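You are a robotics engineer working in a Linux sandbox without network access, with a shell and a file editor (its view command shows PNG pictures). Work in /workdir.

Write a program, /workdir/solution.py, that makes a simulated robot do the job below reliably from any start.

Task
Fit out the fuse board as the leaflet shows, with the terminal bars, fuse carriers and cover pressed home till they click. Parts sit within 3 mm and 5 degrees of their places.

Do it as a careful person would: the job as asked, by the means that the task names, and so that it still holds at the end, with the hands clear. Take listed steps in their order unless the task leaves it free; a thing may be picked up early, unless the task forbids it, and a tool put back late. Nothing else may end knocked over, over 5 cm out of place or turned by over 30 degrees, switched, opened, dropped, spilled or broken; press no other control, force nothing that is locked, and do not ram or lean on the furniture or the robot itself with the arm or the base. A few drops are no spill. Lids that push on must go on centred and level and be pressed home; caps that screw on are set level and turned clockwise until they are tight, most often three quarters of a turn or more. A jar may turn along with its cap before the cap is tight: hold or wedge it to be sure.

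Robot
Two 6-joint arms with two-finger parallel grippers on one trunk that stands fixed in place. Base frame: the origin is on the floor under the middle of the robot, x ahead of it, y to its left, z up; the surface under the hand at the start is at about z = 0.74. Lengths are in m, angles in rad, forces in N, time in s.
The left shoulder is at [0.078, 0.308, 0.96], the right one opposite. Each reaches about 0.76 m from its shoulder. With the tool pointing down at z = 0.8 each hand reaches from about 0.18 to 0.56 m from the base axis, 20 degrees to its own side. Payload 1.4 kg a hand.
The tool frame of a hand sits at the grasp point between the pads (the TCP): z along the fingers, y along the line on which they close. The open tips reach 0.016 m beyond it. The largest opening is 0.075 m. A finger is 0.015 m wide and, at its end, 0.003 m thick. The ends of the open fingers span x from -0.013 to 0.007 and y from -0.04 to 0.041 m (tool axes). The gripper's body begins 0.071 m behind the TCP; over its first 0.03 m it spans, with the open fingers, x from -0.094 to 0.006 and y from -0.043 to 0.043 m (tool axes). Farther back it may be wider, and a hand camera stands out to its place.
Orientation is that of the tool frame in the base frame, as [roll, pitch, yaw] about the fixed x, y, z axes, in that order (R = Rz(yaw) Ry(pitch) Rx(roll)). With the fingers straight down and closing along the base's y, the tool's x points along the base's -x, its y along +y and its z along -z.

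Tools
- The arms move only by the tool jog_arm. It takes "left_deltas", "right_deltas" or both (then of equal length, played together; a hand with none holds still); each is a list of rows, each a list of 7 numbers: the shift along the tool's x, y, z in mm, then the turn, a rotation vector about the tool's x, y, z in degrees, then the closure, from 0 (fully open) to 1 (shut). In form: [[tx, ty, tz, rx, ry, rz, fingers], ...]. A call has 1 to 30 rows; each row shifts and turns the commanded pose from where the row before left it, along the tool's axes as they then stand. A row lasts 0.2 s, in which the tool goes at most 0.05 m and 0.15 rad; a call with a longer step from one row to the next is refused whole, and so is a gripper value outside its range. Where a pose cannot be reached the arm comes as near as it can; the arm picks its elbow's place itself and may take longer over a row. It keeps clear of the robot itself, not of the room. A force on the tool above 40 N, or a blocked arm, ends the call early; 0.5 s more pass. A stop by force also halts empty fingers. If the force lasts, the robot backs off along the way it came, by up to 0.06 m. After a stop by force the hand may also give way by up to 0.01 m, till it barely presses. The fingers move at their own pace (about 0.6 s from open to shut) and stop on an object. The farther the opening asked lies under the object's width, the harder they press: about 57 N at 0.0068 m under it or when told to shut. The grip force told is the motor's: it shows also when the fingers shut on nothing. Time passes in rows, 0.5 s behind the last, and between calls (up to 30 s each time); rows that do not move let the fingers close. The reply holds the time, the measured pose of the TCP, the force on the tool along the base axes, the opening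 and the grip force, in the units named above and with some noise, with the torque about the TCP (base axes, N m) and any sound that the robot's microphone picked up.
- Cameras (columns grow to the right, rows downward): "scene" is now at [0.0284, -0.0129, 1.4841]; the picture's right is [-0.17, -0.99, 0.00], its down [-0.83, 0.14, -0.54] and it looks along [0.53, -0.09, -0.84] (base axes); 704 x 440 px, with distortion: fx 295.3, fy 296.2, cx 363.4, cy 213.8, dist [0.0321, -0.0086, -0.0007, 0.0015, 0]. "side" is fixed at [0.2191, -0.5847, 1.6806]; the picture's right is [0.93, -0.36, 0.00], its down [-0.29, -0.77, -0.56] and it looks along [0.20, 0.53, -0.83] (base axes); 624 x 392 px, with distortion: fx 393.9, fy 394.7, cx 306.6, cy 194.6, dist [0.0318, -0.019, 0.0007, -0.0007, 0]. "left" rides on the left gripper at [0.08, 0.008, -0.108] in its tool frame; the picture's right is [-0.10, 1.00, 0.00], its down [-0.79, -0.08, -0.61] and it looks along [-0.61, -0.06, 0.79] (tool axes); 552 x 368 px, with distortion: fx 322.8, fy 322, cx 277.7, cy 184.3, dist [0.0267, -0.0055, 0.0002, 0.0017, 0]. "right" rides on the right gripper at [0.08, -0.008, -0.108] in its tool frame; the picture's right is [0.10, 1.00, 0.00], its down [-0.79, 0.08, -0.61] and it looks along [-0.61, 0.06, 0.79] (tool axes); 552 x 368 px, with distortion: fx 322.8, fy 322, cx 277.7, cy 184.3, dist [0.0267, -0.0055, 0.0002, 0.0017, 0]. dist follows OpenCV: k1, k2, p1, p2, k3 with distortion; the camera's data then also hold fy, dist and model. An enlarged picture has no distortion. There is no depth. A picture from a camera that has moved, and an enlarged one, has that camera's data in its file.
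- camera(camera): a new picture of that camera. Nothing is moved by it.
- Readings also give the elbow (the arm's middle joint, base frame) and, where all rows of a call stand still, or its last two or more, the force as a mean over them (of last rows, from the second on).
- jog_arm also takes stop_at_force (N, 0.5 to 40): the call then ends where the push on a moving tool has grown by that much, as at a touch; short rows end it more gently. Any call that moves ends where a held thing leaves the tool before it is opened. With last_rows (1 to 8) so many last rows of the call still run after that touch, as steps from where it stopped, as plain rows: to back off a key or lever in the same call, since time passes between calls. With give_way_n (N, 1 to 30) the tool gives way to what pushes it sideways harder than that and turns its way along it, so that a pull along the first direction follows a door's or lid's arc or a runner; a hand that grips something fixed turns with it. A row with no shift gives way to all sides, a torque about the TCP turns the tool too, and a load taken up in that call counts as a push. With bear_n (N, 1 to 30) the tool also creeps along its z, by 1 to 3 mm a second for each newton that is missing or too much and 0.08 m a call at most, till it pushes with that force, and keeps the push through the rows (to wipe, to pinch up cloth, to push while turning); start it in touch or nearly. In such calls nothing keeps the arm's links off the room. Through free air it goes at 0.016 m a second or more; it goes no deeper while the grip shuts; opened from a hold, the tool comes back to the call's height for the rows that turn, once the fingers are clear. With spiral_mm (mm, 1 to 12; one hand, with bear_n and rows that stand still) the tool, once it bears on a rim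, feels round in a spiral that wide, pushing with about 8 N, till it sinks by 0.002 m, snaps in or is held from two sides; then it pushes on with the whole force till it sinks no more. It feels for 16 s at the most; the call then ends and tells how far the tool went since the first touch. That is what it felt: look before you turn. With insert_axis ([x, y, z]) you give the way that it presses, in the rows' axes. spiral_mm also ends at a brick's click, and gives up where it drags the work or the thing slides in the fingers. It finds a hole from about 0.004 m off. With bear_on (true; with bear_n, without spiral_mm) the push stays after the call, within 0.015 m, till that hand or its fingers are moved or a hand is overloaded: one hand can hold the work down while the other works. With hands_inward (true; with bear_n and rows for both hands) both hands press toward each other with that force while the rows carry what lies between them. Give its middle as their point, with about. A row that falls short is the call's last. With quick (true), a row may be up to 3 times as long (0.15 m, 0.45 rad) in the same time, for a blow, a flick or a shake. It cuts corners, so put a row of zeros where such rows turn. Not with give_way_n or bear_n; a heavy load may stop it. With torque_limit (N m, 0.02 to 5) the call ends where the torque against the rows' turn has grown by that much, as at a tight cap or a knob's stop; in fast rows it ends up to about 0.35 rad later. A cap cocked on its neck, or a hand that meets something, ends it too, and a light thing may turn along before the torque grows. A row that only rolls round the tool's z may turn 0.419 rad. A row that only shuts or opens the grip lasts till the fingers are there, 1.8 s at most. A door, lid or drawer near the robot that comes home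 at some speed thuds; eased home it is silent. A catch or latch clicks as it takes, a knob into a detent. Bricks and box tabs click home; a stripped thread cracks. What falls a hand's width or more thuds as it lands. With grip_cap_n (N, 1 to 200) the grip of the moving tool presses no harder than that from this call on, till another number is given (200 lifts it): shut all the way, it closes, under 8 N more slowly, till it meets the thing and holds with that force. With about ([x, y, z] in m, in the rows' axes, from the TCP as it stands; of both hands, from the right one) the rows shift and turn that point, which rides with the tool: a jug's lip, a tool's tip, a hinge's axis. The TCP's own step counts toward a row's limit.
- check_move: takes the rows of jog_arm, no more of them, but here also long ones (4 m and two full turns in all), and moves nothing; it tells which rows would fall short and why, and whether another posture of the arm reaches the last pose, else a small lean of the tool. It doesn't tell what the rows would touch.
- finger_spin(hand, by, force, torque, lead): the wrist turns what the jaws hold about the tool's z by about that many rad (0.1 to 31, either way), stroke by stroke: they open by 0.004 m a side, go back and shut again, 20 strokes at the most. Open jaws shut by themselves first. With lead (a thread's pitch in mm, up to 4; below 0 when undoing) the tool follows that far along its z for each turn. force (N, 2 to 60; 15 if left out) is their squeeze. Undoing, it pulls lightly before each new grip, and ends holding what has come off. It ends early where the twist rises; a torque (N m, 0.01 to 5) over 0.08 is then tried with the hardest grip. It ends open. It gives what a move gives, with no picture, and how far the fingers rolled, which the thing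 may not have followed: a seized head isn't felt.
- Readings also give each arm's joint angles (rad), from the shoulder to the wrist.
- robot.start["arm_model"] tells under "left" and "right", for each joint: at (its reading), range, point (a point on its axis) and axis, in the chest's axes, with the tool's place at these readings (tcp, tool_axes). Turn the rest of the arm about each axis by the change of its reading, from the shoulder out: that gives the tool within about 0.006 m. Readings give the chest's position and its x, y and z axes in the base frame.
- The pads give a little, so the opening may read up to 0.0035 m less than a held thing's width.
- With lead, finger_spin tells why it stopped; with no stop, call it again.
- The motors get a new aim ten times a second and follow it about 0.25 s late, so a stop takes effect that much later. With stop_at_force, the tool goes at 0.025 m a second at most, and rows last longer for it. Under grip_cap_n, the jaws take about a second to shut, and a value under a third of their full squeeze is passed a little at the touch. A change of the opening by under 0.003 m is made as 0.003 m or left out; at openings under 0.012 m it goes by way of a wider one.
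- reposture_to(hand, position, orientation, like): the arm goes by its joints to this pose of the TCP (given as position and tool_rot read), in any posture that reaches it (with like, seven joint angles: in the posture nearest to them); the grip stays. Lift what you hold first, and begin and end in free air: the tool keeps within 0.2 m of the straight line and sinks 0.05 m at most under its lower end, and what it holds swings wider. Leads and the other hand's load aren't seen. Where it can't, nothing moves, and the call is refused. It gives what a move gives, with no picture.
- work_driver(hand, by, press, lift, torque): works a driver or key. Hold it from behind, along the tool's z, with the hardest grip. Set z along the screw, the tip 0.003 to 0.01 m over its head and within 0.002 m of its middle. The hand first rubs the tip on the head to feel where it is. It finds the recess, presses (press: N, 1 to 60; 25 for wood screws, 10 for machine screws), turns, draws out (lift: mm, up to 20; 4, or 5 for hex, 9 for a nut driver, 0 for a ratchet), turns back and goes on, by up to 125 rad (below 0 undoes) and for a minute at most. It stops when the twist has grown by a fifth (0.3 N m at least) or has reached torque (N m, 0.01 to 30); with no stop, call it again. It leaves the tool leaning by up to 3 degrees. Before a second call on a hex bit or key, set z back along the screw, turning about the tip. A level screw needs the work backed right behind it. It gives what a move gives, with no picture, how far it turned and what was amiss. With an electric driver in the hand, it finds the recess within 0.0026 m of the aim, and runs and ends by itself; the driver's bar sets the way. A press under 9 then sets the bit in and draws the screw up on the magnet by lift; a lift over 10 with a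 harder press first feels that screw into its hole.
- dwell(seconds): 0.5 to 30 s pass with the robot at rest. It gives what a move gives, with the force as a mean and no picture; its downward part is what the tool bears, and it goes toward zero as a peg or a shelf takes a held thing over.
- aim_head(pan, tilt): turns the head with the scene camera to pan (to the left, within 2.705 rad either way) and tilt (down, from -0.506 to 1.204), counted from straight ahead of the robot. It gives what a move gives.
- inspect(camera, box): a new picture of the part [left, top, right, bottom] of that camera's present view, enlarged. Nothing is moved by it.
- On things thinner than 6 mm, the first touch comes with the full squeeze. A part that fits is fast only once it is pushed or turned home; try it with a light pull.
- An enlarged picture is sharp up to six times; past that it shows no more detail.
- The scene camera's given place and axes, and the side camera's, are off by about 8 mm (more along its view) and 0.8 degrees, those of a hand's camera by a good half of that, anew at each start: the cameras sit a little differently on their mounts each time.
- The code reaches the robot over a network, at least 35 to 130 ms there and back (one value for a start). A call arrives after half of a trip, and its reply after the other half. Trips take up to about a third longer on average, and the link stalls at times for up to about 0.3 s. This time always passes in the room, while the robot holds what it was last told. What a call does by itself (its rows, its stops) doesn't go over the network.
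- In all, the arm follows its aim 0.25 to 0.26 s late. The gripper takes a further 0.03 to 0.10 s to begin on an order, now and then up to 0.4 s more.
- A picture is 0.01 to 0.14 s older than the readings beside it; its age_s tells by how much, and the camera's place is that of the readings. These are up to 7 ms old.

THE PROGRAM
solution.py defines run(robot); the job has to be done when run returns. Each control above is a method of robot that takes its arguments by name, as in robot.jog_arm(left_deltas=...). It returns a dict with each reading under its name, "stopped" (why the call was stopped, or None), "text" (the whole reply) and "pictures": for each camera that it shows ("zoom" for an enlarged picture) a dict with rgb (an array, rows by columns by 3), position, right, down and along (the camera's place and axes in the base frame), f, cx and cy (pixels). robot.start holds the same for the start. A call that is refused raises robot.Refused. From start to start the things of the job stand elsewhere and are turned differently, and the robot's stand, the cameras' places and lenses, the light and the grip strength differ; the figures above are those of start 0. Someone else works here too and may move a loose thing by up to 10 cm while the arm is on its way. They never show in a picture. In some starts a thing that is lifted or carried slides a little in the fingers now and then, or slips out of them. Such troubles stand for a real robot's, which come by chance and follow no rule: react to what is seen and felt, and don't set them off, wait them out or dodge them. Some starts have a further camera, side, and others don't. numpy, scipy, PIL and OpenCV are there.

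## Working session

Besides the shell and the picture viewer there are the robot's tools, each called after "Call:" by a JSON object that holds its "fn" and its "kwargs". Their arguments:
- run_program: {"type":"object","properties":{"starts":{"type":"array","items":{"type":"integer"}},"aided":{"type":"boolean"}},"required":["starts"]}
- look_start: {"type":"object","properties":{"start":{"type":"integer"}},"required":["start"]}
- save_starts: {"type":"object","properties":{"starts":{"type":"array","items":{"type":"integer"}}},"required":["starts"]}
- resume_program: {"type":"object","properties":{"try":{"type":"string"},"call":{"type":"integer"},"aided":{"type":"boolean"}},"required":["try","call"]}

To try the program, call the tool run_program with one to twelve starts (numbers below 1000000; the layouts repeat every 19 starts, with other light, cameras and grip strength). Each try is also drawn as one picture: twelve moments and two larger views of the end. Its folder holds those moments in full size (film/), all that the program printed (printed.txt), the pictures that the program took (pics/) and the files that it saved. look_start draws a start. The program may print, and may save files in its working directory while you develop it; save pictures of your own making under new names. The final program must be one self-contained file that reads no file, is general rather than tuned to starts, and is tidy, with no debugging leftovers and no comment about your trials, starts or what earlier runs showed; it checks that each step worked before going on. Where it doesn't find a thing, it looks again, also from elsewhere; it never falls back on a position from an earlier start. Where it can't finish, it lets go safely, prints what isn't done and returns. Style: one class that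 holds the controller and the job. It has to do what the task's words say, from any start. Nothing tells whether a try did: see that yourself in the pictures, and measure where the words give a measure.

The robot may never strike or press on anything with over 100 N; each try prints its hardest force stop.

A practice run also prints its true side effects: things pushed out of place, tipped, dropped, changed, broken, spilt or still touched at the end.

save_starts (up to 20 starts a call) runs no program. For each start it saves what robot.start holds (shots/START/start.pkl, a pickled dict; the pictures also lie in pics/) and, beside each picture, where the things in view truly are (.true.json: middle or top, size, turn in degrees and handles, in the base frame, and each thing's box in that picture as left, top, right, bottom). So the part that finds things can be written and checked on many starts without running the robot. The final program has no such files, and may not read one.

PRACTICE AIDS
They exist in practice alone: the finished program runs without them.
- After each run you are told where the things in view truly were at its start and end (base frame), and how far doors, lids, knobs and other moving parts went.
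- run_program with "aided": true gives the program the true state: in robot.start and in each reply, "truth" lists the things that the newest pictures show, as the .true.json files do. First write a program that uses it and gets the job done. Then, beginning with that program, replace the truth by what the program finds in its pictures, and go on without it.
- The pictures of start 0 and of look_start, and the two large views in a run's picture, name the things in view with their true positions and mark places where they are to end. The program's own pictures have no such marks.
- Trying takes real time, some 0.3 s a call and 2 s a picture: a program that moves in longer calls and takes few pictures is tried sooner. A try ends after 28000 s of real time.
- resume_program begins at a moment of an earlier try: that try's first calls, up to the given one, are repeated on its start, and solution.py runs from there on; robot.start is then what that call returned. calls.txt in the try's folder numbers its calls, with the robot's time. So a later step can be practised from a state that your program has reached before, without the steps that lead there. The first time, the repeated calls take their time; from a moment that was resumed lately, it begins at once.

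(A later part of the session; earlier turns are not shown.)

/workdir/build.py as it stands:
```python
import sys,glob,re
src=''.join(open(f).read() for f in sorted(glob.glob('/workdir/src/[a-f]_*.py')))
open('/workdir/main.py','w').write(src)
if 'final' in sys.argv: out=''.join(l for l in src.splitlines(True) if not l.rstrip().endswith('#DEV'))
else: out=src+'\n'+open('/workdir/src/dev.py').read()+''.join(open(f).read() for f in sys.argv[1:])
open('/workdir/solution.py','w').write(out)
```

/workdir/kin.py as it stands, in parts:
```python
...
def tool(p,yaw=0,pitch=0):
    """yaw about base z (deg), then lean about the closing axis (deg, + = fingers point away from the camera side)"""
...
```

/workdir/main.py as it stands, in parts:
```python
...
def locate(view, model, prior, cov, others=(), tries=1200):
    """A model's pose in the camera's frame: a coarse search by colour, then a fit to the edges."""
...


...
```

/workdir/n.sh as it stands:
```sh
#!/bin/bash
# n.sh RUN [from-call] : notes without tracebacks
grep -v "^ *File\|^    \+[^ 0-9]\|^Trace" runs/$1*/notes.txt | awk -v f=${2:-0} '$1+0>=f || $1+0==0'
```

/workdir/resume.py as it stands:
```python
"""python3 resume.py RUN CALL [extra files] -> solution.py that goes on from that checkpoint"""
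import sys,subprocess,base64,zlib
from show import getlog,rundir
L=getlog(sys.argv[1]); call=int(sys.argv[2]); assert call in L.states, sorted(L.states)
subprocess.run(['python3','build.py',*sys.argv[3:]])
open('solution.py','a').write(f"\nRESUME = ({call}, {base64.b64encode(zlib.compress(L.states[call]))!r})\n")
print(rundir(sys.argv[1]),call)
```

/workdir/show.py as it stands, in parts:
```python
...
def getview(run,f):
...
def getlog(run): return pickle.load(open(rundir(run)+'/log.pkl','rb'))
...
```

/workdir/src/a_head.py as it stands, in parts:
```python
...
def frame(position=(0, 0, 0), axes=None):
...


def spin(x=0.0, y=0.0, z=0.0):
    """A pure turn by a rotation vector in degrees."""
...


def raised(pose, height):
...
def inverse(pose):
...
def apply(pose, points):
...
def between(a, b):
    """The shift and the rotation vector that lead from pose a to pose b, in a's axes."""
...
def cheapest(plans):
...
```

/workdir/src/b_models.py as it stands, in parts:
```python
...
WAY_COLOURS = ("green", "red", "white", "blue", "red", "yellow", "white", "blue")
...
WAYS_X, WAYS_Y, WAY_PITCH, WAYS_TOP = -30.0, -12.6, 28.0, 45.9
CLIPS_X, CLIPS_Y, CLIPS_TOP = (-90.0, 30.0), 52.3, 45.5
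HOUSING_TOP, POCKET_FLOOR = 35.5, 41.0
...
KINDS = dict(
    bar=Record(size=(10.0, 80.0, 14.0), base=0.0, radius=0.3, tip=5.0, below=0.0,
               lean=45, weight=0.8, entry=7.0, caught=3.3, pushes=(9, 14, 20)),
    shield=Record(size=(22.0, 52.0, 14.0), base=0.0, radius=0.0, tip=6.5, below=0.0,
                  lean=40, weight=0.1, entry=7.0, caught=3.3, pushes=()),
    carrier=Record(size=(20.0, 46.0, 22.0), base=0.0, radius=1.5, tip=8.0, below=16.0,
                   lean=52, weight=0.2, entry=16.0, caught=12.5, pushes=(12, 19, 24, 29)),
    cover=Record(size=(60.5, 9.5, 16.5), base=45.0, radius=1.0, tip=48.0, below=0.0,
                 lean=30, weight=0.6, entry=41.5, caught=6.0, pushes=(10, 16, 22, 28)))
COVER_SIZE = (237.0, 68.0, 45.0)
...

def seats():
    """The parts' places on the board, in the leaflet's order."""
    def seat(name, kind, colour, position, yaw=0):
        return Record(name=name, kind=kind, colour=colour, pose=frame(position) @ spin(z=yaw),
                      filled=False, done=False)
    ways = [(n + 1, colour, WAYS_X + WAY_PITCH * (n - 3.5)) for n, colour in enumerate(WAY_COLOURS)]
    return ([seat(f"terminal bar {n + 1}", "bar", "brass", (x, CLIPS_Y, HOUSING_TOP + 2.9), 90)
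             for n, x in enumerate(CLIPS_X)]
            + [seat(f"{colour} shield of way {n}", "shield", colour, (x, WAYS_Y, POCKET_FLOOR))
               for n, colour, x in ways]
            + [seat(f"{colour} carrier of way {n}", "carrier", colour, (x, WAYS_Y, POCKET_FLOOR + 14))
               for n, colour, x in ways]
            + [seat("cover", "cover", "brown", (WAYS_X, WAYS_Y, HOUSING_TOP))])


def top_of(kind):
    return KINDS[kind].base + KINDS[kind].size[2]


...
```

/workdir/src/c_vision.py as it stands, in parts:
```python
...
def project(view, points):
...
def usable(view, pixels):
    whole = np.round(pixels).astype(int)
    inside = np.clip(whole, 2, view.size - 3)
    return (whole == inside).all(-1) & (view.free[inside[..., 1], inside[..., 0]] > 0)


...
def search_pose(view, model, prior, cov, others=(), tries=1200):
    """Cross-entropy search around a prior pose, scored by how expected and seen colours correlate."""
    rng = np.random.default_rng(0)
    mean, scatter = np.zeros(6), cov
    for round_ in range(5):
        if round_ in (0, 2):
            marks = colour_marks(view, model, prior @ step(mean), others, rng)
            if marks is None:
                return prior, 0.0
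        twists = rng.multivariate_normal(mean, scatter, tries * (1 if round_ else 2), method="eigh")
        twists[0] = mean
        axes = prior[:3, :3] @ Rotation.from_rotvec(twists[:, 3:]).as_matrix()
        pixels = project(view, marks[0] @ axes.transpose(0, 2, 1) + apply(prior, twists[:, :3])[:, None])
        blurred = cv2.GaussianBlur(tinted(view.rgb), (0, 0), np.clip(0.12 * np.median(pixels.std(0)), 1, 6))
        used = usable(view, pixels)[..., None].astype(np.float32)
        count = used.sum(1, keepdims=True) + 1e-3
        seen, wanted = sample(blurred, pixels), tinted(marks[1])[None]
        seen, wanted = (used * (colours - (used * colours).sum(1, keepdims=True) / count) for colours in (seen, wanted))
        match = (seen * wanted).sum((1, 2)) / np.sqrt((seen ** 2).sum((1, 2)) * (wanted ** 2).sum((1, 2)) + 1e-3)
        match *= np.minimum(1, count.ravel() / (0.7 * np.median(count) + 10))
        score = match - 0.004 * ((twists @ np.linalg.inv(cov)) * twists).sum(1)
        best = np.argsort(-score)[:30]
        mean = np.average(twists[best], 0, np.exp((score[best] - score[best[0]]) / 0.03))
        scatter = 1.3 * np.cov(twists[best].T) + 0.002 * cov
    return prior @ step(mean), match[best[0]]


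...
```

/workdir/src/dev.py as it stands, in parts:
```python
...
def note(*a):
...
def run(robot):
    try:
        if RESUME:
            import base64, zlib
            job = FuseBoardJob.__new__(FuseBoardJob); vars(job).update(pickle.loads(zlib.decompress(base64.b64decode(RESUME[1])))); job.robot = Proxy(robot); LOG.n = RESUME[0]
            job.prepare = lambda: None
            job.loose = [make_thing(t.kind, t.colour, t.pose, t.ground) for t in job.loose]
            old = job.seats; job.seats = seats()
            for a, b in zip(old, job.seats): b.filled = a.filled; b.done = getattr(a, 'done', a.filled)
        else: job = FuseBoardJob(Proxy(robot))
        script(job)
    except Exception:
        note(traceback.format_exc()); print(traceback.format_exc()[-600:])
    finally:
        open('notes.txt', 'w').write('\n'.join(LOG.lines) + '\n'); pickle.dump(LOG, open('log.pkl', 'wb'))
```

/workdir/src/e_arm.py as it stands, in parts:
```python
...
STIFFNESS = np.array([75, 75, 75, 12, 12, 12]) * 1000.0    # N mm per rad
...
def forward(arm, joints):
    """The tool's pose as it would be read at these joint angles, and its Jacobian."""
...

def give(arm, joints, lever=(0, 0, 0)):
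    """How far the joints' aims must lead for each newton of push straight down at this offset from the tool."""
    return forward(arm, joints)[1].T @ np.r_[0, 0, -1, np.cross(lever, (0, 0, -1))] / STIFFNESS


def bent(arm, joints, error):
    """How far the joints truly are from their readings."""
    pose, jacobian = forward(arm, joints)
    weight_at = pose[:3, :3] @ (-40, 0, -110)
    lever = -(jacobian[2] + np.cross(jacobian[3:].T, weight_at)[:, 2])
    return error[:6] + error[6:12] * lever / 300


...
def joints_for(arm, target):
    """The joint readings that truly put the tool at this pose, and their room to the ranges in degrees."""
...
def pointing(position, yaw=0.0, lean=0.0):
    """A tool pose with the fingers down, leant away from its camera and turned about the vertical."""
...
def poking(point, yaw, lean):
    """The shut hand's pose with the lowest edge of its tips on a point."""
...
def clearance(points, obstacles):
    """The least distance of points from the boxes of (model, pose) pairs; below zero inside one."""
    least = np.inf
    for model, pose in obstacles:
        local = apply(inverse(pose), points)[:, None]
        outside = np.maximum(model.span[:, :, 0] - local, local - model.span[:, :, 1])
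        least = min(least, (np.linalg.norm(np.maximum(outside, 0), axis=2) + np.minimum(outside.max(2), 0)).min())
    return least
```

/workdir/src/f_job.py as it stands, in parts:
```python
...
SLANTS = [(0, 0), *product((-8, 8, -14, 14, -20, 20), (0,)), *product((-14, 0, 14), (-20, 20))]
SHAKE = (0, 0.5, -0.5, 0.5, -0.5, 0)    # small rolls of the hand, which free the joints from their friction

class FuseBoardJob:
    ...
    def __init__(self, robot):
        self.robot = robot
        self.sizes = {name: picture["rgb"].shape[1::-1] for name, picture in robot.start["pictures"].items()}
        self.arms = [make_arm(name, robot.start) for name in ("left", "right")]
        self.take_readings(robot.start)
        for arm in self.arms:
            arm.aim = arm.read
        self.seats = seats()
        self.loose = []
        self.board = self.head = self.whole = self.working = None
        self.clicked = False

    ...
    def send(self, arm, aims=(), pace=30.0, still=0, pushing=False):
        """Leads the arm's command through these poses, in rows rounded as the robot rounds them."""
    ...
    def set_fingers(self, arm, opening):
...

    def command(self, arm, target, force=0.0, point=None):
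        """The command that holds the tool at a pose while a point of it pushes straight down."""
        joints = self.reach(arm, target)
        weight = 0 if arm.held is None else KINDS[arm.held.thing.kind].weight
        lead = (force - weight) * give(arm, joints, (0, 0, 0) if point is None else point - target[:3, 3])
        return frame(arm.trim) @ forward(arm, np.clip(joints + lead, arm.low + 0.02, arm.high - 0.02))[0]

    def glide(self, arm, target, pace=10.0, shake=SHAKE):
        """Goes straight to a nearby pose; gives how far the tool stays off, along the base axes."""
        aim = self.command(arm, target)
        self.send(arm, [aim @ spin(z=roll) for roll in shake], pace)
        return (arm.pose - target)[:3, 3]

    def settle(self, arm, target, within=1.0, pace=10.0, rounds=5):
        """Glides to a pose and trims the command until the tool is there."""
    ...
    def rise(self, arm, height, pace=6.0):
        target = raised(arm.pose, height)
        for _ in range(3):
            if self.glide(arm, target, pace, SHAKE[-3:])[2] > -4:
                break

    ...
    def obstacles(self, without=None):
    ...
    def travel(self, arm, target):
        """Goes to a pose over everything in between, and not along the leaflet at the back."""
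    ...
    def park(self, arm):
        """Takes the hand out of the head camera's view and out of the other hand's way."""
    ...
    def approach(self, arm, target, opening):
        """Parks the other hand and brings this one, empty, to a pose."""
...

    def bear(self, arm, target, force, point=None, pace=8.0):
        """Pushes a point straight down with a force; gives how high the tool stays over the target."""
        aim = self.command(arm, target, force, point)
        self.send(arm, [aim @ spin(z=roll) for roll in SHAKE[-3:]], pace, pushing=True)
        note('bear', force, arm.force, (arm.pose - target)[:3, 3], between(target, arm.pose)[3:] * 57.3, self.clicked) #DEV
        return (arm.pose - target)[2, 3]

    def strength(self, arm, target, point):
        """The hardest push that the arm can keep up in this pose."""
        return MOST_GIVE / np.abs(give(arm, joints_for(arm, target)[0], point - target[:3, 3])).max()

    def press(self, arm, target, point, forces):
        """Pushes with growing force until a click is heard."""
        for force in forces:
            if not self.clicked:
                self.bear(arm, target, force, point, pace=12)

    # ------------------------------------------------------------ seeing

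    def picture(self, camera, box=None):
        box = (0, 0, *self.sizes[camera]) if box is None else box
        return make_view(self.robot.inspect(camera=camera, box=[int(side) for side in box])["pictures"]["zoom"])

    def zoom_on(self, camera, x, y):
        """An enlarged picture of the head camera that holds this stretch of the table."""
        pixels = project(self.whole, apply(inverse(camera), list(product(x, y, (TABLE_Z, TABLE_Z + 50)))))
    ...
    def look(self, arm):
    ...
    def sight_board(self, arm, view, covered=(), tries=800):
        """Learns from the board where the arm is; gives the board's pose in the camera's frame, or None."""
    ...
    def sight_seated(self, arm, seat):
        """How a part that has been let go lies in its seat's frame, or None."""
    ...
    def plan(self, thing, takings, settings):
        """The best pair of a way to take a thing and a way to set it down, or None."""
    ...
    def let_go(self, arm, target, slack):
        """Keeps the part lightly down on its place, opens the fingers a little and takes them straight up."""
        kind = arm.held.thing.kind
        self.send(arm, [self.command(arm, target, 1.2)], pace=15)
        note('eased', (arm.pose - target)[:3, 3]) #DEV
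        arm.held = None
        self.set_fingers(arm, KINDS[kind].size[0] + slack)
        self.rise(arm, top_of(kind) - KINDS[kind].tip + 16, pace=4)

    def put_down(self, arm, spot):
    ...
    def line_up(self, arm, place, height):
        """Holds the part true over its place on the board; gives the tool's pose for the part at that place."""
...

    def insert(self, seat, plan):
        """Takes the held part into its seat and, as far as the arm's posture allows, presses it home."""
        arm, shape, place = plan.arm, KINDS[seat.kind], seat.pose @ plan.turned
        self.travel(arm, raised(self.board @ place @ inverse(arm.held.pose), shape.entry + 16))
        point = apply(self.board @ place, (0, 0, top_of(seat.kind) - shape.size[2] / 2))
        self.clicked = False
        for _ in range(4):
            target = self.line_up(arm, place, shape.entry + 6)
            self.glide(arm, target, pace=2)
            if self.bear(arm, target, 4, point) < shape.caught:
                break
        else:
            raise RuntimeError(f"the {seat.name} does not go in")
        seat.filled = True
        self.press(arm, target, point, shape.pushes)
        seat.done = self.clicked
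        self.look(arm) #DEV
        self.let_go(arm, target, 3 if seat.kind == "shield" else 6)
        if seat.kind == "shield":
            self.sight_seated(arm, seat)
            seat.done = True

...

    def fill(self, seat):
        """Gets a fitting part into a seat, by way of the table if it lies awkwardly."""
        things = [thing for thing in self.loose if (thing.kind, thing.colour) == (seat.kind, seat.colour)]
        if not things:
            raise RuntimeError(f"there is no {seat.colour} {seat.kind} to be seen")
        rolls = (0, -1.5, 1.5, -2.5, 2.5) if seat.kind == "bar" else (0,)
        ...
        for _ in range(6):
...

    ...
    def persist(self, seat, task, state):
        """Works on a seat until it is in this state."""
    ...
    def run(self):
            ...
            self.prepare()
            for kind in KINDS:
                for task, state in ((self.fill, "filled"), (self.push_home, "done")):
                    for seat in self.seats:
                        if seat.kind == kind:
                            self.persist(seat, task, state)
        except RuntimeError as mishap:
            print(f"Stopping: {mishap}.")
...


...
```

View /workdir/tmp/a.png

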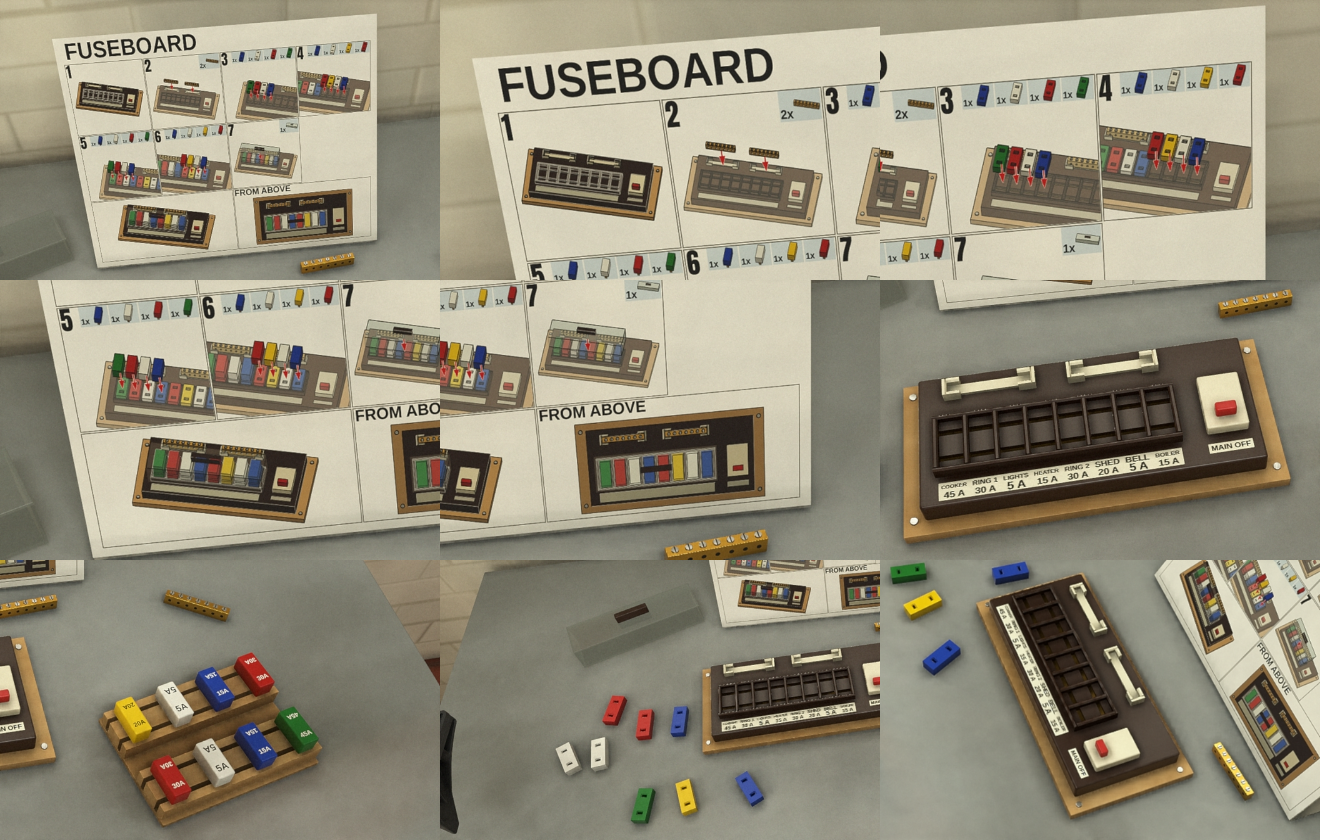

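```bash
cd /workdir
python3 - <<'EOF'
p='src/b_models.py'; s=open(p).read()
a=s.index('def seats():'); b=s.index('def top_of')
s=s[:a]+'''def seats():
    """The parts' places on the board, in the leaflet's order and with the numbers of its steps."""
    def seat(number, name, kind, colour, position, yaw=0):
        return Record(step=number, name=name, kind=kind, colour=colour, pose=frame(position) @ spin(z=yaw),
                      filled=False, done=False)
    ways = [(n, colour, WAYS_X + WAY_PITCH * (n - 3.5)) for n, colour in enumerate(WAY_COLOURS)]
    return ([seat(2, f"terminal bar {n + 1}", "bar", "brass", (x, CLIPS_Y, HOUSING_TOP + 2.9), 90)
             for n, x in enumerate(CLIPS_X)]
            + [seat(3 + n // 4, f"{colour} shield of way {n + 1}", "shield", colour, (x, WAYS_Y, POCKET_FLOOR))
               for n, colour, x in ways]
            + [seat(5 + n // 4, f"{colour} carrier of way {n + 1}", "carrier", colour, (x, WAYS_Y, POCKET_FLOOR + 14))
               for n, colour, x in ways]
            + [seat(7, "cover", "cover", "brown", (WAYS_X, WAYS_Y, HOUSING_TOP))])


'''+s[b:]
s=s.replace('pushes=(12, 19, 24, 29)','pushes=(11, 17)').replace('pushes=(10, 16, 22, 28)','pushes=(9, 15)').replace('caught=12.5','caught=13.0')
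open(p,'w').write(s)
p='src/f_job.py'; s=open(p).read()
a=s.index('    def press(self'); b=s.index('    # ------------------------------------------------------------ seeing')
s=s[:a]+s[b:]
a=s.index('    def insert(self'); b=s.index('    def fill(self')
s=s[:a]+'''    def press_in(self, arm, target, shape):
        """Lowers the held part into its seat and presses it down; tells whether it went all the way."""
        point = apply(target @ arm.held.pose, (0, 0, shape.base + shape.size[2] / 2))
        self.glide(arm, target, pace=2)
        height = self.bear(arm, target, 4, point)[2]
        if height > shape.caught:
            return False
        for force in shape.pushes:
            if self.clicked or (height < DOWN and force > self.strength(arm, target, point)):
                break
            height = self.bear(arm, target, force, point)[2]
        return self.clicked or height < DOWN

    def insert(self, seat, plan):
        arm, shape, place = plan.arm, KINDS[seat.kind], seat.pose @ plan.turned
        self.travel(arm, raised(self.board @ place @ inverse(arm.held.pose), shape.entry + 16))
        self.clicked = False
        for _ in range(4):
            target = self.line_up(arm, place, shape.entry + 6)
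            if self.press_in(arm, target, shape):
                break
        else:
            raise RuntimeError(f"the {seat.name} does not go in")
        seat.filled, seat.done = True, self.clicked
        self.look(arm) #DEV
        self.let_go(arm, target, 3 if seat.kind == "shield" else 6)
        if seat.kind == "shield":
            self.sight_seated(arm, seat)
            seat.done = True

    def push_home(self, seat):
        """Presses a part that lies in its seat with the shut fingers of the arm that can push hardest there."""
        point = apply(self.board @ seat.pose, (0, 0, top_of(seat.kind)))
        plans = []
        for arm, yaw, lean in product(self.arms, (-30, -15, 0, 15, 30), range(0, 50, 5)):
            target = poking(point, yaw, lean)
            strain = self.strain(arm, raised(target, 4), 0, self.obstacles())
            plans.append(Record(arm=arm, target=target, cost=0.3 * strain + 0.03 * abs(yaw)
                                + 4 * (arm is not self.working) - self.strength(arm, target, point)))
        arm, target = cheapest(plans).arm, cheapest(plans).target
        note('== push', seat.name, arm.name, between(pointing(point), target)[3:] * 57.3, self.strength(arm, target, point)) #DEV
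        self.approach(arm, raised(target, 25), 0)
        self.sight_board(arm, self.look(arm))
        self.settle(arm, raised(target, 10), 1.5)
        self.clicked = False
        self.glide(arm, target, pace=3)
        for force in (4, 11, 17, 23, 29):
            miss = self.bear(arm, target, force, point) + (0, 0, FLEX * force)
            if self.clicked or np.linalg.norm(miss[:2]) > 4 + 0.2 * force or not -6 < miss[2] < 5 + FLEX * force:
                break
        seat.done = self.clicked
        self.glide(arm, target, pace=15)
        self.rise(arm, 25)
        if not seat.done:
            raise RuntimeError(f"the {seat.name} does not click")

'''+s[b:]
s=s.replace('''    def bear(self, arm, target, force, point=None, pace=8.0):
        """Pushes a point straight down with a force; gives how high the tool stays over the target."""''','''    def bear(self, arm, target, force, point=None):
        """Pushes a point straight down with a force; gives how far the tool is off the target."""''')
s=s.replace("for roll in SHAKE[-3:]], pace, pushing=True)","for roll in SHAKE[-3:]], pace=10, pushing=True)")
s=s.replace("        return (arm.pose - target)[2, 3]\n","        return (arm.pose - target)[:3, 3]\n")
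s=s.replace('''            for kind in KINDS:
                for task, state in ((self.fill, "filled"), (self.push_home, "done")):
                    for seat in self.seats:
                        if seat.kind == kind:
                            self.persist(seat, task, state)
''','''            for number in sorted({seat.step for seat in self.seats}):
                for task, state in ((self.fill, "filled"), (self.push_home, "done")):
                    for seat in self.seats:
                        if seat.step == number:
                            self.persist(seat, task, state)
''')
s=s.replace('''SHAKE = (''','''DOWN = 3.5    # a part that stands no higher over its seat than this is all the way in
FLEX = 0.35    # mm for each newton by which the arm bends without its readings showing it
SHAKE = (''')
open(p,'w').write(s)
EOF
python3 resume.py 024 586
```

```text
/workdir/runs/024_start0 586
```

Call:
{"fn": "resume_program", "kwargs": {"try": "024_start0", "call": 586}}

```text
start 0: the program ran to its end; ended at 1443 s after 173 calls; force stops 0; side effects: none; picture: runs/025_start0/film.png
truly, at the start (base frame, m): green fuse shield middle [0.379, 0.273, 0.747], turned -100.0 degrees; red fuse shield middle [0.566, 0.333, 0.747], turned -104.0 degrees; white fuse shield middle [0.483, 0.4, 0.747], turned -65.0 degrees; blue fuse shield middle [0.379, 0.107, 0.747], turned -64.0 degrees; red fuse shield middle [0.527, 0.279, 0.747], turned -93.0 degrees; yellow fuse shield middle [0.382, 0.206, 0.747], turned -78.0 degrees; white fuse shield middle [0.483, 0.35, 0.747], turned -84.0 degrees; blue fuse shield middle [0.524, 0.22, 0.747], turned -96.0 degrees; green fuse carrier middle [0.429, -0.437, 0.767], turned -77.0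 degrees; red fuse carrier middle [0.394, -0.285, 0.767], turned -77.0 degrees; white fuse carrier middle [0.484, -0.318, 0.767], turned -77.0 degrees; blue fuse carrier middle [0.418, -0.387, 0.767], turned -77.0 degrees; red fuse carrier middle [0.507, -0.419, 0.767], turned -77.0 degrees; yellow fuse carrier middle [0.472, -0.267, 0.767], turned -77.0 degrees; white fuse carrier middle [0.406, -0.336, 0.767], turned -77.0 degrees; blue fuse carrier middle [0.496, -0.369, 0.767], turned -77.0 degrees
truly, at the end (base frame, m): green fuse shield middle [0.528, 0.128, 0.789], turned -90.0 degrees; red fuse shield middle [0.528, 0.016, 0.788], turned -90.0 degrees; white fuse shield middle [0.528, -0.04, 0.788], turned -90.0 degrees; blue fuse shield middle [0.528, -0.068, 0.788], turned -90.0 degrees; red fuse shield middle [0.528, 0.1, 0.788], turned -90.0 degrees; yellow fuse shield middle [0.528, -0.012, 0.788], turned -90.0 degrees; white fuse shield middle [0.528, 0.072, 0.788], turned -90.0 degrees; blue fuse shield middle [0.528, 0.044, 0.788], turned -90.0 degrees; green fuse carrier middle [0.528, 0.129, 0.797], turned -90.0 degrees; red fuse carrier middle [0.528, 0.017, 0.797], turned -90.0 degrees; white fuse carrier middle [0.528, 0.073, 0.797], turned -90.0 degrees; blue fuse carrier middle [0.528, 0.045, 0.797], turned -90.0 degrees; red fuse carrier middle [0.528, 0.101, 0.797], turned -90.0 degrees; yellow fuse carrier middle [0.528, -0.011, 0.797], turned -90.0 degrees; white fuse carrier middle [0.528, -0.039, 0.797], turned -90.0 degrees; blue fuse carrier middle [0.528, -0.067, 0.796], turned -91.0 degrees
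The fuse board is fitted out.
```

```bash
cd /workdir && python3 build.py final && cp solution.py tmp/final_v1.py; ./n.sh 025 | grep -v "settle" | cut -c1-200 | tail -90
```

```text
 587  1099 checkpoint
 587  1099 == push red carrier of way 2 left [0.0 -30.0 0.0] 20.03
 593  1117 board 0.85 0.44 [0.0 -0.8 -1.7 -0.1 -0.0 -0.2] [0.2 0.2 0.2 0.1 0.1 0.1]
 600  1131 bear 4 [3.6 -1.1 4.7] [-1.5 1.5 -2.2] [-0.1 0.8 -0.1] False
 601  1133 TEXT heard: snap
 601  1133 bear 11 [-0.4 0.7 10.9] [-2.3 0.9 -4.7] [-0.0 0.9 -0.0] True
 605  1140 checkpoint
 605  1140 == blue carrier of way 8 right 15 34.00 21.04
 610  1154 loose 0.82 0.86 [-1.1 -2.7 -2.8 0.0 -0.0 3.9]
 612  1156 loose 0.83 1.00 [-0.3 -0.8 -1.7 0.1 -0.0 -0.3]
 615  1163 gripped [1.1 -0.3 2.3] 19.00
 617  1166 held 0.82 0.97 [-0.2 -1.7 0.8 -0.8 -0.3 0.0]
 621  1173 held 0.80 1.00 [-0.1 -0.1 0.1 -0.1 -0.1 -0.0]
 621  1173 board 0.83 0.69 [0.4 0.1 -0.0 0.2 0.0 0.1] [0.1 0.1 0.1 0.1 0.1 0.0]
 625  1180 held 0.77 1.00 [0.1 0.0 -0.1 0.4 -0.0 0.1]
 625  1180 board 0.84 0.68 [-0.1 0.2 -0.0 0.2 -0.0 0.1] [0.1 0.1 0.1 0.1 0.1 0.0]
 625  1180 off [0.2 0.3 22.8 0.3 -0.2 -0.0]
 627  1186 bear 4 [8.3 3.3 8.3] [-0.1 0.8 11.4] [-0.2 -0.4 -0.3] False
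 628  1188 bear 11 [1.0 0.0 14.2] [-0.7 0.1 9.7] [0.0 -0.1 -0.0] False
 629  1189 bear 17 [1.4 0.7 20.7] [-0.7 -1.2 8.5] [-0.2 0.0 -0.3] False
 631  1193 held 0.81 1.00 [-0.0 0.1 -0.1 -0.1 -0.1 0.0]
 631  1193 board 0.87 0.69 [-0.1 -0.2 0.3 0.2 0.1 0.1] [0.1 0.1 0.1 0.1 0.1 0.0]
 633  1196 held 0.81 0.86 [0.2 -0.3 0.2 -0.1 0.1 0.1]
 633  1196 board 0.87 0.69 [0.6 0.6 0.0 0.1 0.0 -0.0] [0.1 0.1 0.1 0.1 0.1 0.0]
 633  1196 off [0.5 -1.5 19.2 -0.5 -0.3 -0.0]
 637  1206 bear 4 [1.0 0.4 8.9] [-0.5 0.7 10.7] [-0.1 -0.2 -0.1] False
 638  1208 bear 11 [2.9 1.3 14.4] [-1.3 1.3 9.5] [-0.1 0.0 -0.1] False
 639  1209 bear 17 [-3.3 -2.7 20.5] [-2.0 0.8 8.0] [-0.1 0.2 -0.3] False
 641  1213 held 0.80 0.95 [-0.1 -0.1 0.1 -0.3 -0.0 0.0]
 641  1213 board 0.84 0.69 [0.3 0.2 0.2 0.2 0.0 -0.0] [0.1 0.1 0.1 0.1 0.1 0.0]
 646  1221 held 0.79 1.00 [-0.0 -0.0 -0.0 0.2 -0.0 0.0]
 646  1221 board 0.84 0.69 [-0.0 0.3 -0.1 0.1 0.1 0.1] [0.1 0.1 0.1 0.1 0.1 0.0]
 646  1221 off [-0.2 -0.4 21.7 -0.1 -0.3 -0.1]
 648  1228 bear 4 [-3.1 -2.5 3.0] [3.2 0.8 5.1] [0.1 -0.7 0.2] False
 649  1229 bear 11 [2.0 2.3 10.3] [3.1 0.3 -2.6] [0.0 -0.6 0.2] False
 650  1231 bear 17 [3.1 1.6 16.4] [2.2 0.8 -4.5] [-0.1 -0.2 0.3] False
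 652  1233 eased [3.6 1.7 -1.2]
 655  1238 checkpoint
 655  1238 == push red carrier of way 5 right [0.0 -35.0 0.0] 18.01
 657  1240 board 0.86 0.54 [-0.5 -0.6 -0.4 -0.2 -0.2 -0.1] [0.1 0.1 0.2 0.1 0.1 0.1]
 660  1247 bear 4 [1.9 0.5 3.2] [-1.7 -1.1 -1.3] [0.2 0.4 -0.0] False
 661  1249 TEXT heard: snap
 661  1249 bear 11 [-2.0 -2.9 10.4] [-2.1 -1.9 -4.1] [0.3 0.7 -0.2] True
 665  1256 checkpoint
 665  1256 == push yellow carrier of way 6 right [0.0 -25.0 0.0] 18.51
 667  1258 board 0.84 0.53 [0.3 1.5 -0.4 -0.2 -0.1 -0.2] [0.2 0.1 0.2 0.1 0.1 0.1]
 670  1265 bear 4 [-4.4 -2.2 3.5] [-1.7 0.2 -1.6] [0.2 0.4 -0.1] False
 671  1267 TEXT heard: snap
 671  1267 bear 11 [-0.4 0.3 10.9] [-1.8 0.2 -3.4] [0.2 0.6 -0.3] True
 675  1273 checkpoint
 675  1273 == push white carrier of way 7 right [0.0 -20.0 0.0] 19.04
 677  1275 board 0.82 0.61 [-0.1 0.4 -0.1 0.0 -0.3 -0.0] [0.1 0.1 0.1 0.1 0.1 0.0]
 682  1285 bear 4 [1.0 1.3 3.6] [-0.3 0.3 -0.9] [-0.1 0.0 -0.2] False
 683  1287 bear 11 [-8.0 -5.0 9.7] [-1.4 1.4 -3.2] [0.0 0.3 -0.3] False
 684  1289 TEXT heard: snap
 684  1289 bear 17 [0.5 -0.1 16.8] [-0.6 0.5 -4.8] [-0.0 0.2 -0.2] True
 687  1294 checkpoint
 687  1294 == push blue carrier of way 8 right [0.0 -15.0 0.0] 19.56
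 689  1296 board 0.84 0.67 [0.3 -0.7 0.6 0.0 0.0 -0.0] [0.2 0.1 0.1 0.1 0.1 0.0]
 692  1303 bear 4 [-3.8 -1.2 3.7] [-1.0 0.4 1.6] [-0.1 0.2 -0.4] False
 693  1305 bear 11 [-3.4 -0.7 10.8] [-1.7 0.6 -0.0] [-0.1 0.2 -0.3] False
 694  1306 bear 17 [3.2 2.6 17.6] [-2.6 2.1 -1.7] [-0.1 0.3 -0.2] False
 695  1308 TEXT heard: snap
 695  1308 bear 23 [-4.1 -1.1 22.1] [-2.1 0.5 -6.8] [-0.1 0.5 0.2] True
 698  1314 checkpoint
 698  1314 == relay [737.9 293.5] left 52 74.50 53.58 [360.0 120.0] -90.00
 705  1338 loose 0.79 0.97 [2.4 -3.6 -2.7 0.3 -0.1 -0.0]
 711  1347 loose 0.74 0.99 [-1.2 0.1 0.3 0.1 -0.1 -0.2]
 714  1354 gripped [-0.8 0.8 -0.7] 59.50
 716  1356 held 0.80 1.00 [0.0 0.0 0.1 -0.1 0.1 -0.0]
 722  1374 bear 2 [-0.2 -1.0 -1.3] [2.1 1.4 -1.7] [-0.1 0.4 -0.2] True
 723  1375 eased [2.1 1.1 -1.8]
 725  1379 == cover left 20 74.50 5.00
 728  1382 loose 0.78 0.91 [1.4 -3.9 0.7 -0.0 -0.0 0.4]
 732  1388 loose 0.76 0.90 [-0.2 0.1 -0.5 0.0 -0.0 -0.4]
 736  1396 gripped [0.2 0.7 -0.3] 59.50
 738  1398 held 0.85 1.00 [-0.0 1.4 -1.6 -1.4 0.1 -0.1]
 744  1409 held 0.85 1.00 [-0.0 0.1 -0.1 -0.1 0.0 -0.0]
 744  1409 board 0.87 0.79 [0.6 -0.4 -0.6 0.1 0.1 -0.0] [0.6 0.7 1.2 0.3 0.4 0.2]
 748  1415 held 0.84 1.00 [0.0 -0.1 0.1 0.0 -0.0 0.0]
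 748  1415 board 0.93 0.75 [0.7 -0.4 -0.2 0.0 0.1 -0.0] [0.5 0.6 1.1 0.3 0.3 0.2]
 748  1415 off [0.7 -0.7 48.4 -0.6 0.0 0.3]
 750  1425 bear 4 [-3.3 2.8 2.0] [-0.8 0.5 0.7] [0.0 0.9 -0.1] False
 751  1426 bear 9 [6.1 -3.6 8.8] [-0.7 1.2 -1.1] [-0.0 1.2 0.0] False
 752  1428 TEXT heard: snap
 752  1428 bear 15 [-3.8 2.4 13.3] [-1.2 0.3 -4.3] [-0.0 1.2 0.2] True
 754  1430 eased [1.1 0.8 -0.4]
```

View /workdir/runs/025_start0/film.png

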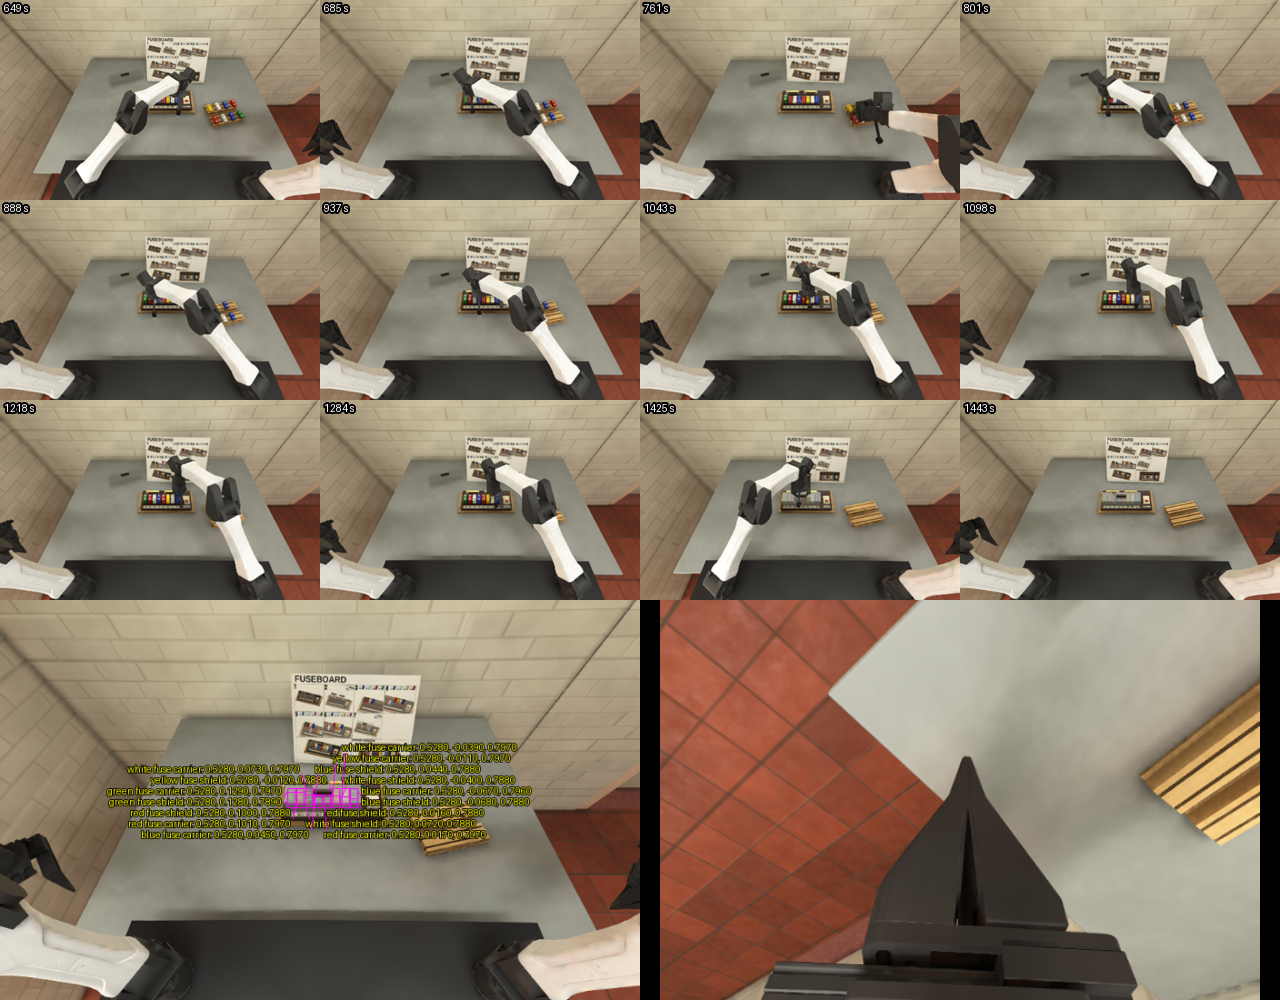

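```bash
cd /workdir && ls -la --time-style=full-iso runs/011_start*/{solution.py,calls.txt,notes.txt} runs/02[2-5]_start0/{solution.py,calls.txt,notes.txt} runs/007*/{solution.py,calls.txt} | awk '{print $6,$7,$9}'; tail -2 runs/011_start7/calls.txt; nproc; free -g | head -2; ps aux --sort=-%cpu | head -5 | cut -c1-200
```

```text
1970-01-01 00:00:00.000000000 runs/007_start0/calls.txt
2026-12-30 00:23:03.094265017 runs/007_start0/solution.py
1970-01-01 00:00:00.000000000 runs/007_start3/calls.txt
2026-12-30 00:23:03.781583941 runs/007_start3/solution.py
1970-01-01 00:00:00.000000000 runs/011_start11/calls.txt
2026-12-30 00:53:34.855668200 runs/011_start11/solution.py
1970-01-01 00:00:00.000000000 runs/011_start14/calls.txt
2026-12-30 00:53:35.392951143 runs/011_start14/solution.py
1970-01-01 00:00:00.000000000 runs/011_start18/calls.txt
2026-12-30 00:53:34.138609602 runs/011_start18/solution.py
1970-01-01 00:00:00.000000000 runs/011_start7/calls.txt
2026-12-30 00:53:34.992356364 runs/011_start7/solution.py
1970-01-01 00:00:00.000000000 runs/022_start0/calls.txt
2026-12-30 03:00:34.827808897 runs/022_start0/notes.txt
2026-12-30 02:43:58.787736323 runs/022_start0/solution.py
1970-01-01 00:00:00.000000000 runs/023_start0/calls.txt
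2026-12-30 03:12:54.546345471 runs/023_start0/notes.txt
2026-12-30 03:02:16.548221132 runs/023_start0/solution.py
1970-01-01 00:00:00.000000000 runs/024_start0/calls.txt
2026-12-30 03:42:47.136186275 runs/024_start0/notes.txt
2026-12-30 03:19:35.861087226 runs/024_start0/solution.py
1970-01-01 00:00:00.000000000 runs/025_start0/calls.txt
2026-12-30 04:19:35.262302364 runs/025_start0/notes.txt
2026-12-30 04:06:10.654864407 runs/025_start0/solution.py
10 11.4 s inspect
11 11.6 s inspect
2
               total        used        free      shared  buff/cache   available
Mem:               3           0           3           0           0           3
USER       PID %CPU %MEM    VSZ   RSS TTY      STAT START   TIME COMMAND
root         1  0.2  0.3  65288 13308 ?        S<Ll 00:05   0:41 /process_api --firecracker-init --addr 0.0.0.0:2024 --max-ws-buffer-size 32768 --block-local-connections --log-vsock-port 5002 --contro
root      5031  0.0  0.0      0     0 ?        I    05:42   0:00 [kdamond.0]
root      4221  0.0  0.0      0     0 ?        I    03:13   0:00 [kworker/0:2-cgroup_pidlist_destroy]ls: cannot access 'runs/011_start*/notes.txt': No such file or directory
```

```bash
cd /workdir && python3 - <<'EOF'
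p='src/e_arm.py'; s=open(p).read()
a=s.index('def give('); b=s.index('def bent(')
s=s[:a]+'''def give(arm, joints, force, lever):
    """How far the joints' aims must lead for a push with this force at this offset from the tool."""
    return forward(arm, joints)[1].T @ np.r_[force, np.cross(lever, force)] / STIFFNESS


'''+s[b:]
s=s.replace('''    for model, pose in obstacles:
        local = apply(inverse(pose), points)[:, None]
        outside = np.maximum(model.span[:, :, 0] - local, local - model.span[:, :, 1])
        least = min(least, (np.linalg.norm(np.maximum(outside, 0), axis=2) + np.minimum(outside.max(2), 0)).min())
    return least
''','''    for model, pose in obstacles:
        local = apply(inverse(pose), points)
        low, high = model.span[:, :, 0], model.span[:, :, 1]
        near = local[(np.maximum(low.min(0) - local, local - high.max(0)) < least).all(1), None]
        outside = np.maximum(low - near, near - high)
        least = (np.linalg.norm(np.maximum(outside, 0), axis=2) + np.minimum(outside.max(2), 0)).min(initial=least)
    return least
''').replace('''    """The least distance of points from the boxes of (model, pose) pairs; below zero inside one."""
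    least = np.inf
''','''    """The least distance of points from the boxes of (model, pose) pairs, up to 30; below zero inside one."""
    least = 30.0
''').replace("< least).all(1), None]","< max(least, 0)).all(1), None]")
open(p,'w').write(s)
p='src/c_vision.py'; s=open(p).read()
s=s.replace('''        pixels = project(view, marks[0] @ axes.transpose(0, 2, 1) + apply(prior, twists[:, :3])[:, None])
''','''        points = np.float32(marks[0]) @ np.float32(axes.transpose(0, 2, 1))
        pixels = np.float32(project(view, points + np.float32(apply(prior, twists[:, :3]))[:, None]))
''').replace("whole = np.round(pixels).astype(int)\n    inside = np.clip(whole, 2, view.size - 3)","whole = np.round(pixels).astype(np.int32)\n    inside = np.clip(whole, 2, np.int32(view.size - 3))")
open(p,'w').write(s)
p='src/f_job.py'; s=open(p).read()
s=s.replace('''    def command(self, arm, target, force=0.0, point=None):
        """The command that holds the tool at a pose while a point of it pushes straight down."""''','''    def command(self, arm, target, force=0.0, point=None, aside=(0, 0)):
        """The command that holds the tool at a pose while a point of it pushes down, and perhaps aside."""''')
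s=s.replace('''        lead = (force - weight) * give(arm, joints, (0, 0, 0) if point is None else point - target[:3, 3])
''','''        lead = give(arm, joints, (*aside, weight - force), (0, 0, 0) if point is None else point - target[:3, 3])
''')
s=s.replace('''    def bear(self, arm, target, force, point=None):
        """Pushes a point straight down with a force; gives how far the tool is off the target."""
        aim = self.command(arm, target, force, point)''','''    def bear(self, arm, target, force, point=None, aside=(0, 0)):
        """Pushes a point down with a force; gives how far the tool is off the target."""
        aim = self.command(arm, target, force, point, aside)''')
s=s.replace("note('bear', force, arm.force,","note('bear', force, aside, arm.force,")
s=s.replace("give(arm, joints_for(arm, target)[0], point - target[:3, 3])","give(arm, joints_for(arm, target)[0], (0, 0, -1), point - target[:3, 3])")
s=s.replace('''        if height > shape.caught:
            return False
        for force in shape.pushes:
            if self.clicked or (height < DOWN and force > self.strength(arm, target, point)):
                break
            height = self.bear(arm, target, force, point)[2]
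''','''        if height > shape.caught:
            return False
        for force in shape.pushes:
            if self.clicked or (height < DOWN and force > self.strength(arm, target, point)):
                break
            for aside in NUDGES if force == shape.pushes[0] else NUDGES[:1]:
                height = self.bear(arm, target, force, point, aside)[2]
                if height < DOWN:
                    break
''')
s=s.replace('''SHAKE = (''','''NUDGES = ((0, 0), (5, 0), (-5, 0), (0, 2.5), (0, -2.5))    # sideways forces that free a part hanging on an edge
SHAKE = (''')
s=s.replace("        for _ in range(4):\n            target = self.line_up(","        for _ in range(5):\n            target = self.line_up(")
s=s.replace('''        self.look(arm) #DEV
        self.let_go(arm, target, 3 if''','''        self.let_go(arm, target, 3 if''')
s=s.replace('''        kind = arm.held.thing.kind
        self.send(arm, [self.command(arm, target, 1.2)], pace=15)
        note('eased', (arm.pose - target)[:3, 3]) #DEV
        arm.held = None
        self.set_fingers(arm, KINDS[kind].size[0] + slack)
''','''        kind = arm.held.thing.kind
        with suppress(RuntimeError):
            self.send(arm, [self.command(arm, target, 1.2)], pace=15)
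        note('eased', (arm.pose - target)[:3, 3]) #DEV
        arm.held = None
        self.set_fingers(arm, KINDS[kind].size[0] + slack)
''')
s=s.replace('''        target = raised(arm.pose, height)
        for _ in range(3):
''','''        """Goes straight up, and a little towards the robot if the arm is at full stretch."""
        targets = [frame((-back, 0, height)) @ arm.pose for back in range(0, 60, 4)]
        target = next((target for target in targets if joints_for(arm, target)[1] > 3), targets[0])
        for _ in range(3):
''')
s=s.replace('''        for arm in self.arms:
            self.park(arm)
        missing''','''        for arm in self.arms:
            with suppress(RuntimeError):
                self.park(arm)
        missing''')
open(p,'w').write(s)
p='src/dev.py'; s=open(p).read()
s=s.replace("        open('notes.txt', 'w')","        import resource; note('cpu', time.process_time(), 'MB', resource.getrusage(0).ru_maxrss / 1000)\n        open('notes.txt', 'w')")
open(p,'w').write(s)
EOF
python3 build.py && /usr/bin/time -v python3 tmp/plans.py 0 4 2>&1 | egrep -v "^\s+(Page|Swaps|File|Socket|Signals|Average|Major|Minor|Vol|Invol|Exit|System|Percent|Command)"
```

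```text
bash: line 238: /usr/bin/time: No such file or directory
```

```bash
cd /workdir && python3 tmp/plans.py 0 4; cat tmp/surv.py | head -30; python3 - <<'EOF'
import sys,time,resource
from show import *
L=getlog('025')
t=time.time()
for f in L.fits[:12]:
    v=getview('025',f); fit=locate(v,f['model'],f['prior'],f['cov'],f['others'],f['tries'])
    print(f['call'],round(fit.match,2),round(f['fit'].match,2),between(fit.pose,f['fit'].pose).round(2)[:3])
print(time.time()-t, resource.getrusage(0).ru_maxrss/1000)
EOF
```

```text
0 relay [ 641. -405.] r lean35 roll8 skew0 c85 to [ 405. -120.] 0; l44/35 r-2
    relay [ 676. -193.] r lean35 roll13 skew20 c129 to [405. -60.] 0; r44/43 r2
    l10/10 l10/14 l15/16 l15/16 l20/19 l25/21 l30/24 l35/26 r48/29 r40/26 r35/22 r30/19 r25/17 r20/14 r15/12 r15/11 relay [745. 298.] l lean52 roll0 skew0 c54 to [360. 120.] -90; l20/5 t=42
4 relay [ 667. -201.] r lean48 roll0 skew0 c74 to [405. -60.] 0; l44/36 r-2
    relay [ 687. -381.] r lean35 roll20 skew0 c129 to [ 405. -120.] 0; r44/44 r2
    l10/10 l10/14 l15/16 l15/16 l20/19 l25/21 l35/26 l35/43 r48/29 r40/26 r35/22 r30/19 r25/17 r20/14 r15/13 r15/11 relay [775. 259.] l lean56 roll0 skew0 c72 to [360. 120.] -90; l20/5 t=40
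import sys; sys.path.insert(0,'/workdir')
from main import *
from util import load,tile
import glob,json,time
np.set_printoptions(precision=1,suppress=True,linewidth=200)
for s in map(int,sys.argv[1:]):
    fs=sorted(glob.glob(f'runs/011_start{s}/pics/*zoom.png')); V=[make_view(load(f)) for f in fs[2:]]
    t=time.time(); B=find_board(V[0]); t1=time.time()-t
    fit=locate(V[2],solid(board_blocks()),inverse(V[0].told)@B,spread(8,1.5)); B=V[0].told@fit.pose
    B=frame((*B[:2,3],TABLE_Z))@spin(z=heading(B)); cam=B@inverse(fit.pose)
    print(s,B[:2,3],round(heading(B),1),round(fit.match,2),round(fit.quality,2),round(t1,1))
    t=time.time(); ch=table_map(V[1:],cam); th=find_parts(ch,[(k.kind,k.colour) for k in seats()]); print('time',round(time.time()-t,1),len(th))
    tr=json.load(open(f'shots/{s}/pics/000_scene.true.json'))['things']; true=frame((540,0,740))@spin(z=-90)@inverse(B)
    o=[]
    for k in sorted(ch.found,key=lambda k:-k.score)[:23]:
        P=true@k.pose; c=[(np.linalg.norm(np.array(x['centre'][:2])*1000-P[:2,3]),x) for x in tr if x['name']==f'{k.colour} fuse {k.kind}']
        d,x=min(c,key=lambda c:c[0]) if c else (0,None)
        o.append(f"{'*' if any(k is j for j in th) else ' '}{k.colour[:3]} {k.kind[:3]} {k.info} "+(f"{d:.0f}mm {(heading(P)-x['yaw']+90)%180-90:.0f}d" if x else f'{P[:2,3]} {heading(P):.0f}'))
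    print(' |'.join(o))
593 0.85 0.85 [ 0. -0.  0.]
610 0.82 0.82 [0. 0. 0.]
612 0.83 0.83 [-0.  0.  0.]
617 0.82 0.82 [-0. -0. -0.]
621 0.8 0.8 [ 0. -0.  0.]
621 0.83 0.83 [ 0.  0. -0.]
625 0.77 0.77 [ 0.  0. -0.]
625 0.84 0.84 [-0. -0.  0.]
631 0.81 0.81 [ 0.  0. -0.]
631 0.87 0.87 [ 0. -0. -0.]
633 0.81 0.81 [-0.  0.  0.]
633 0.87 0.87 [-0.  0.  0.]
5.536159992218018 174.576
```

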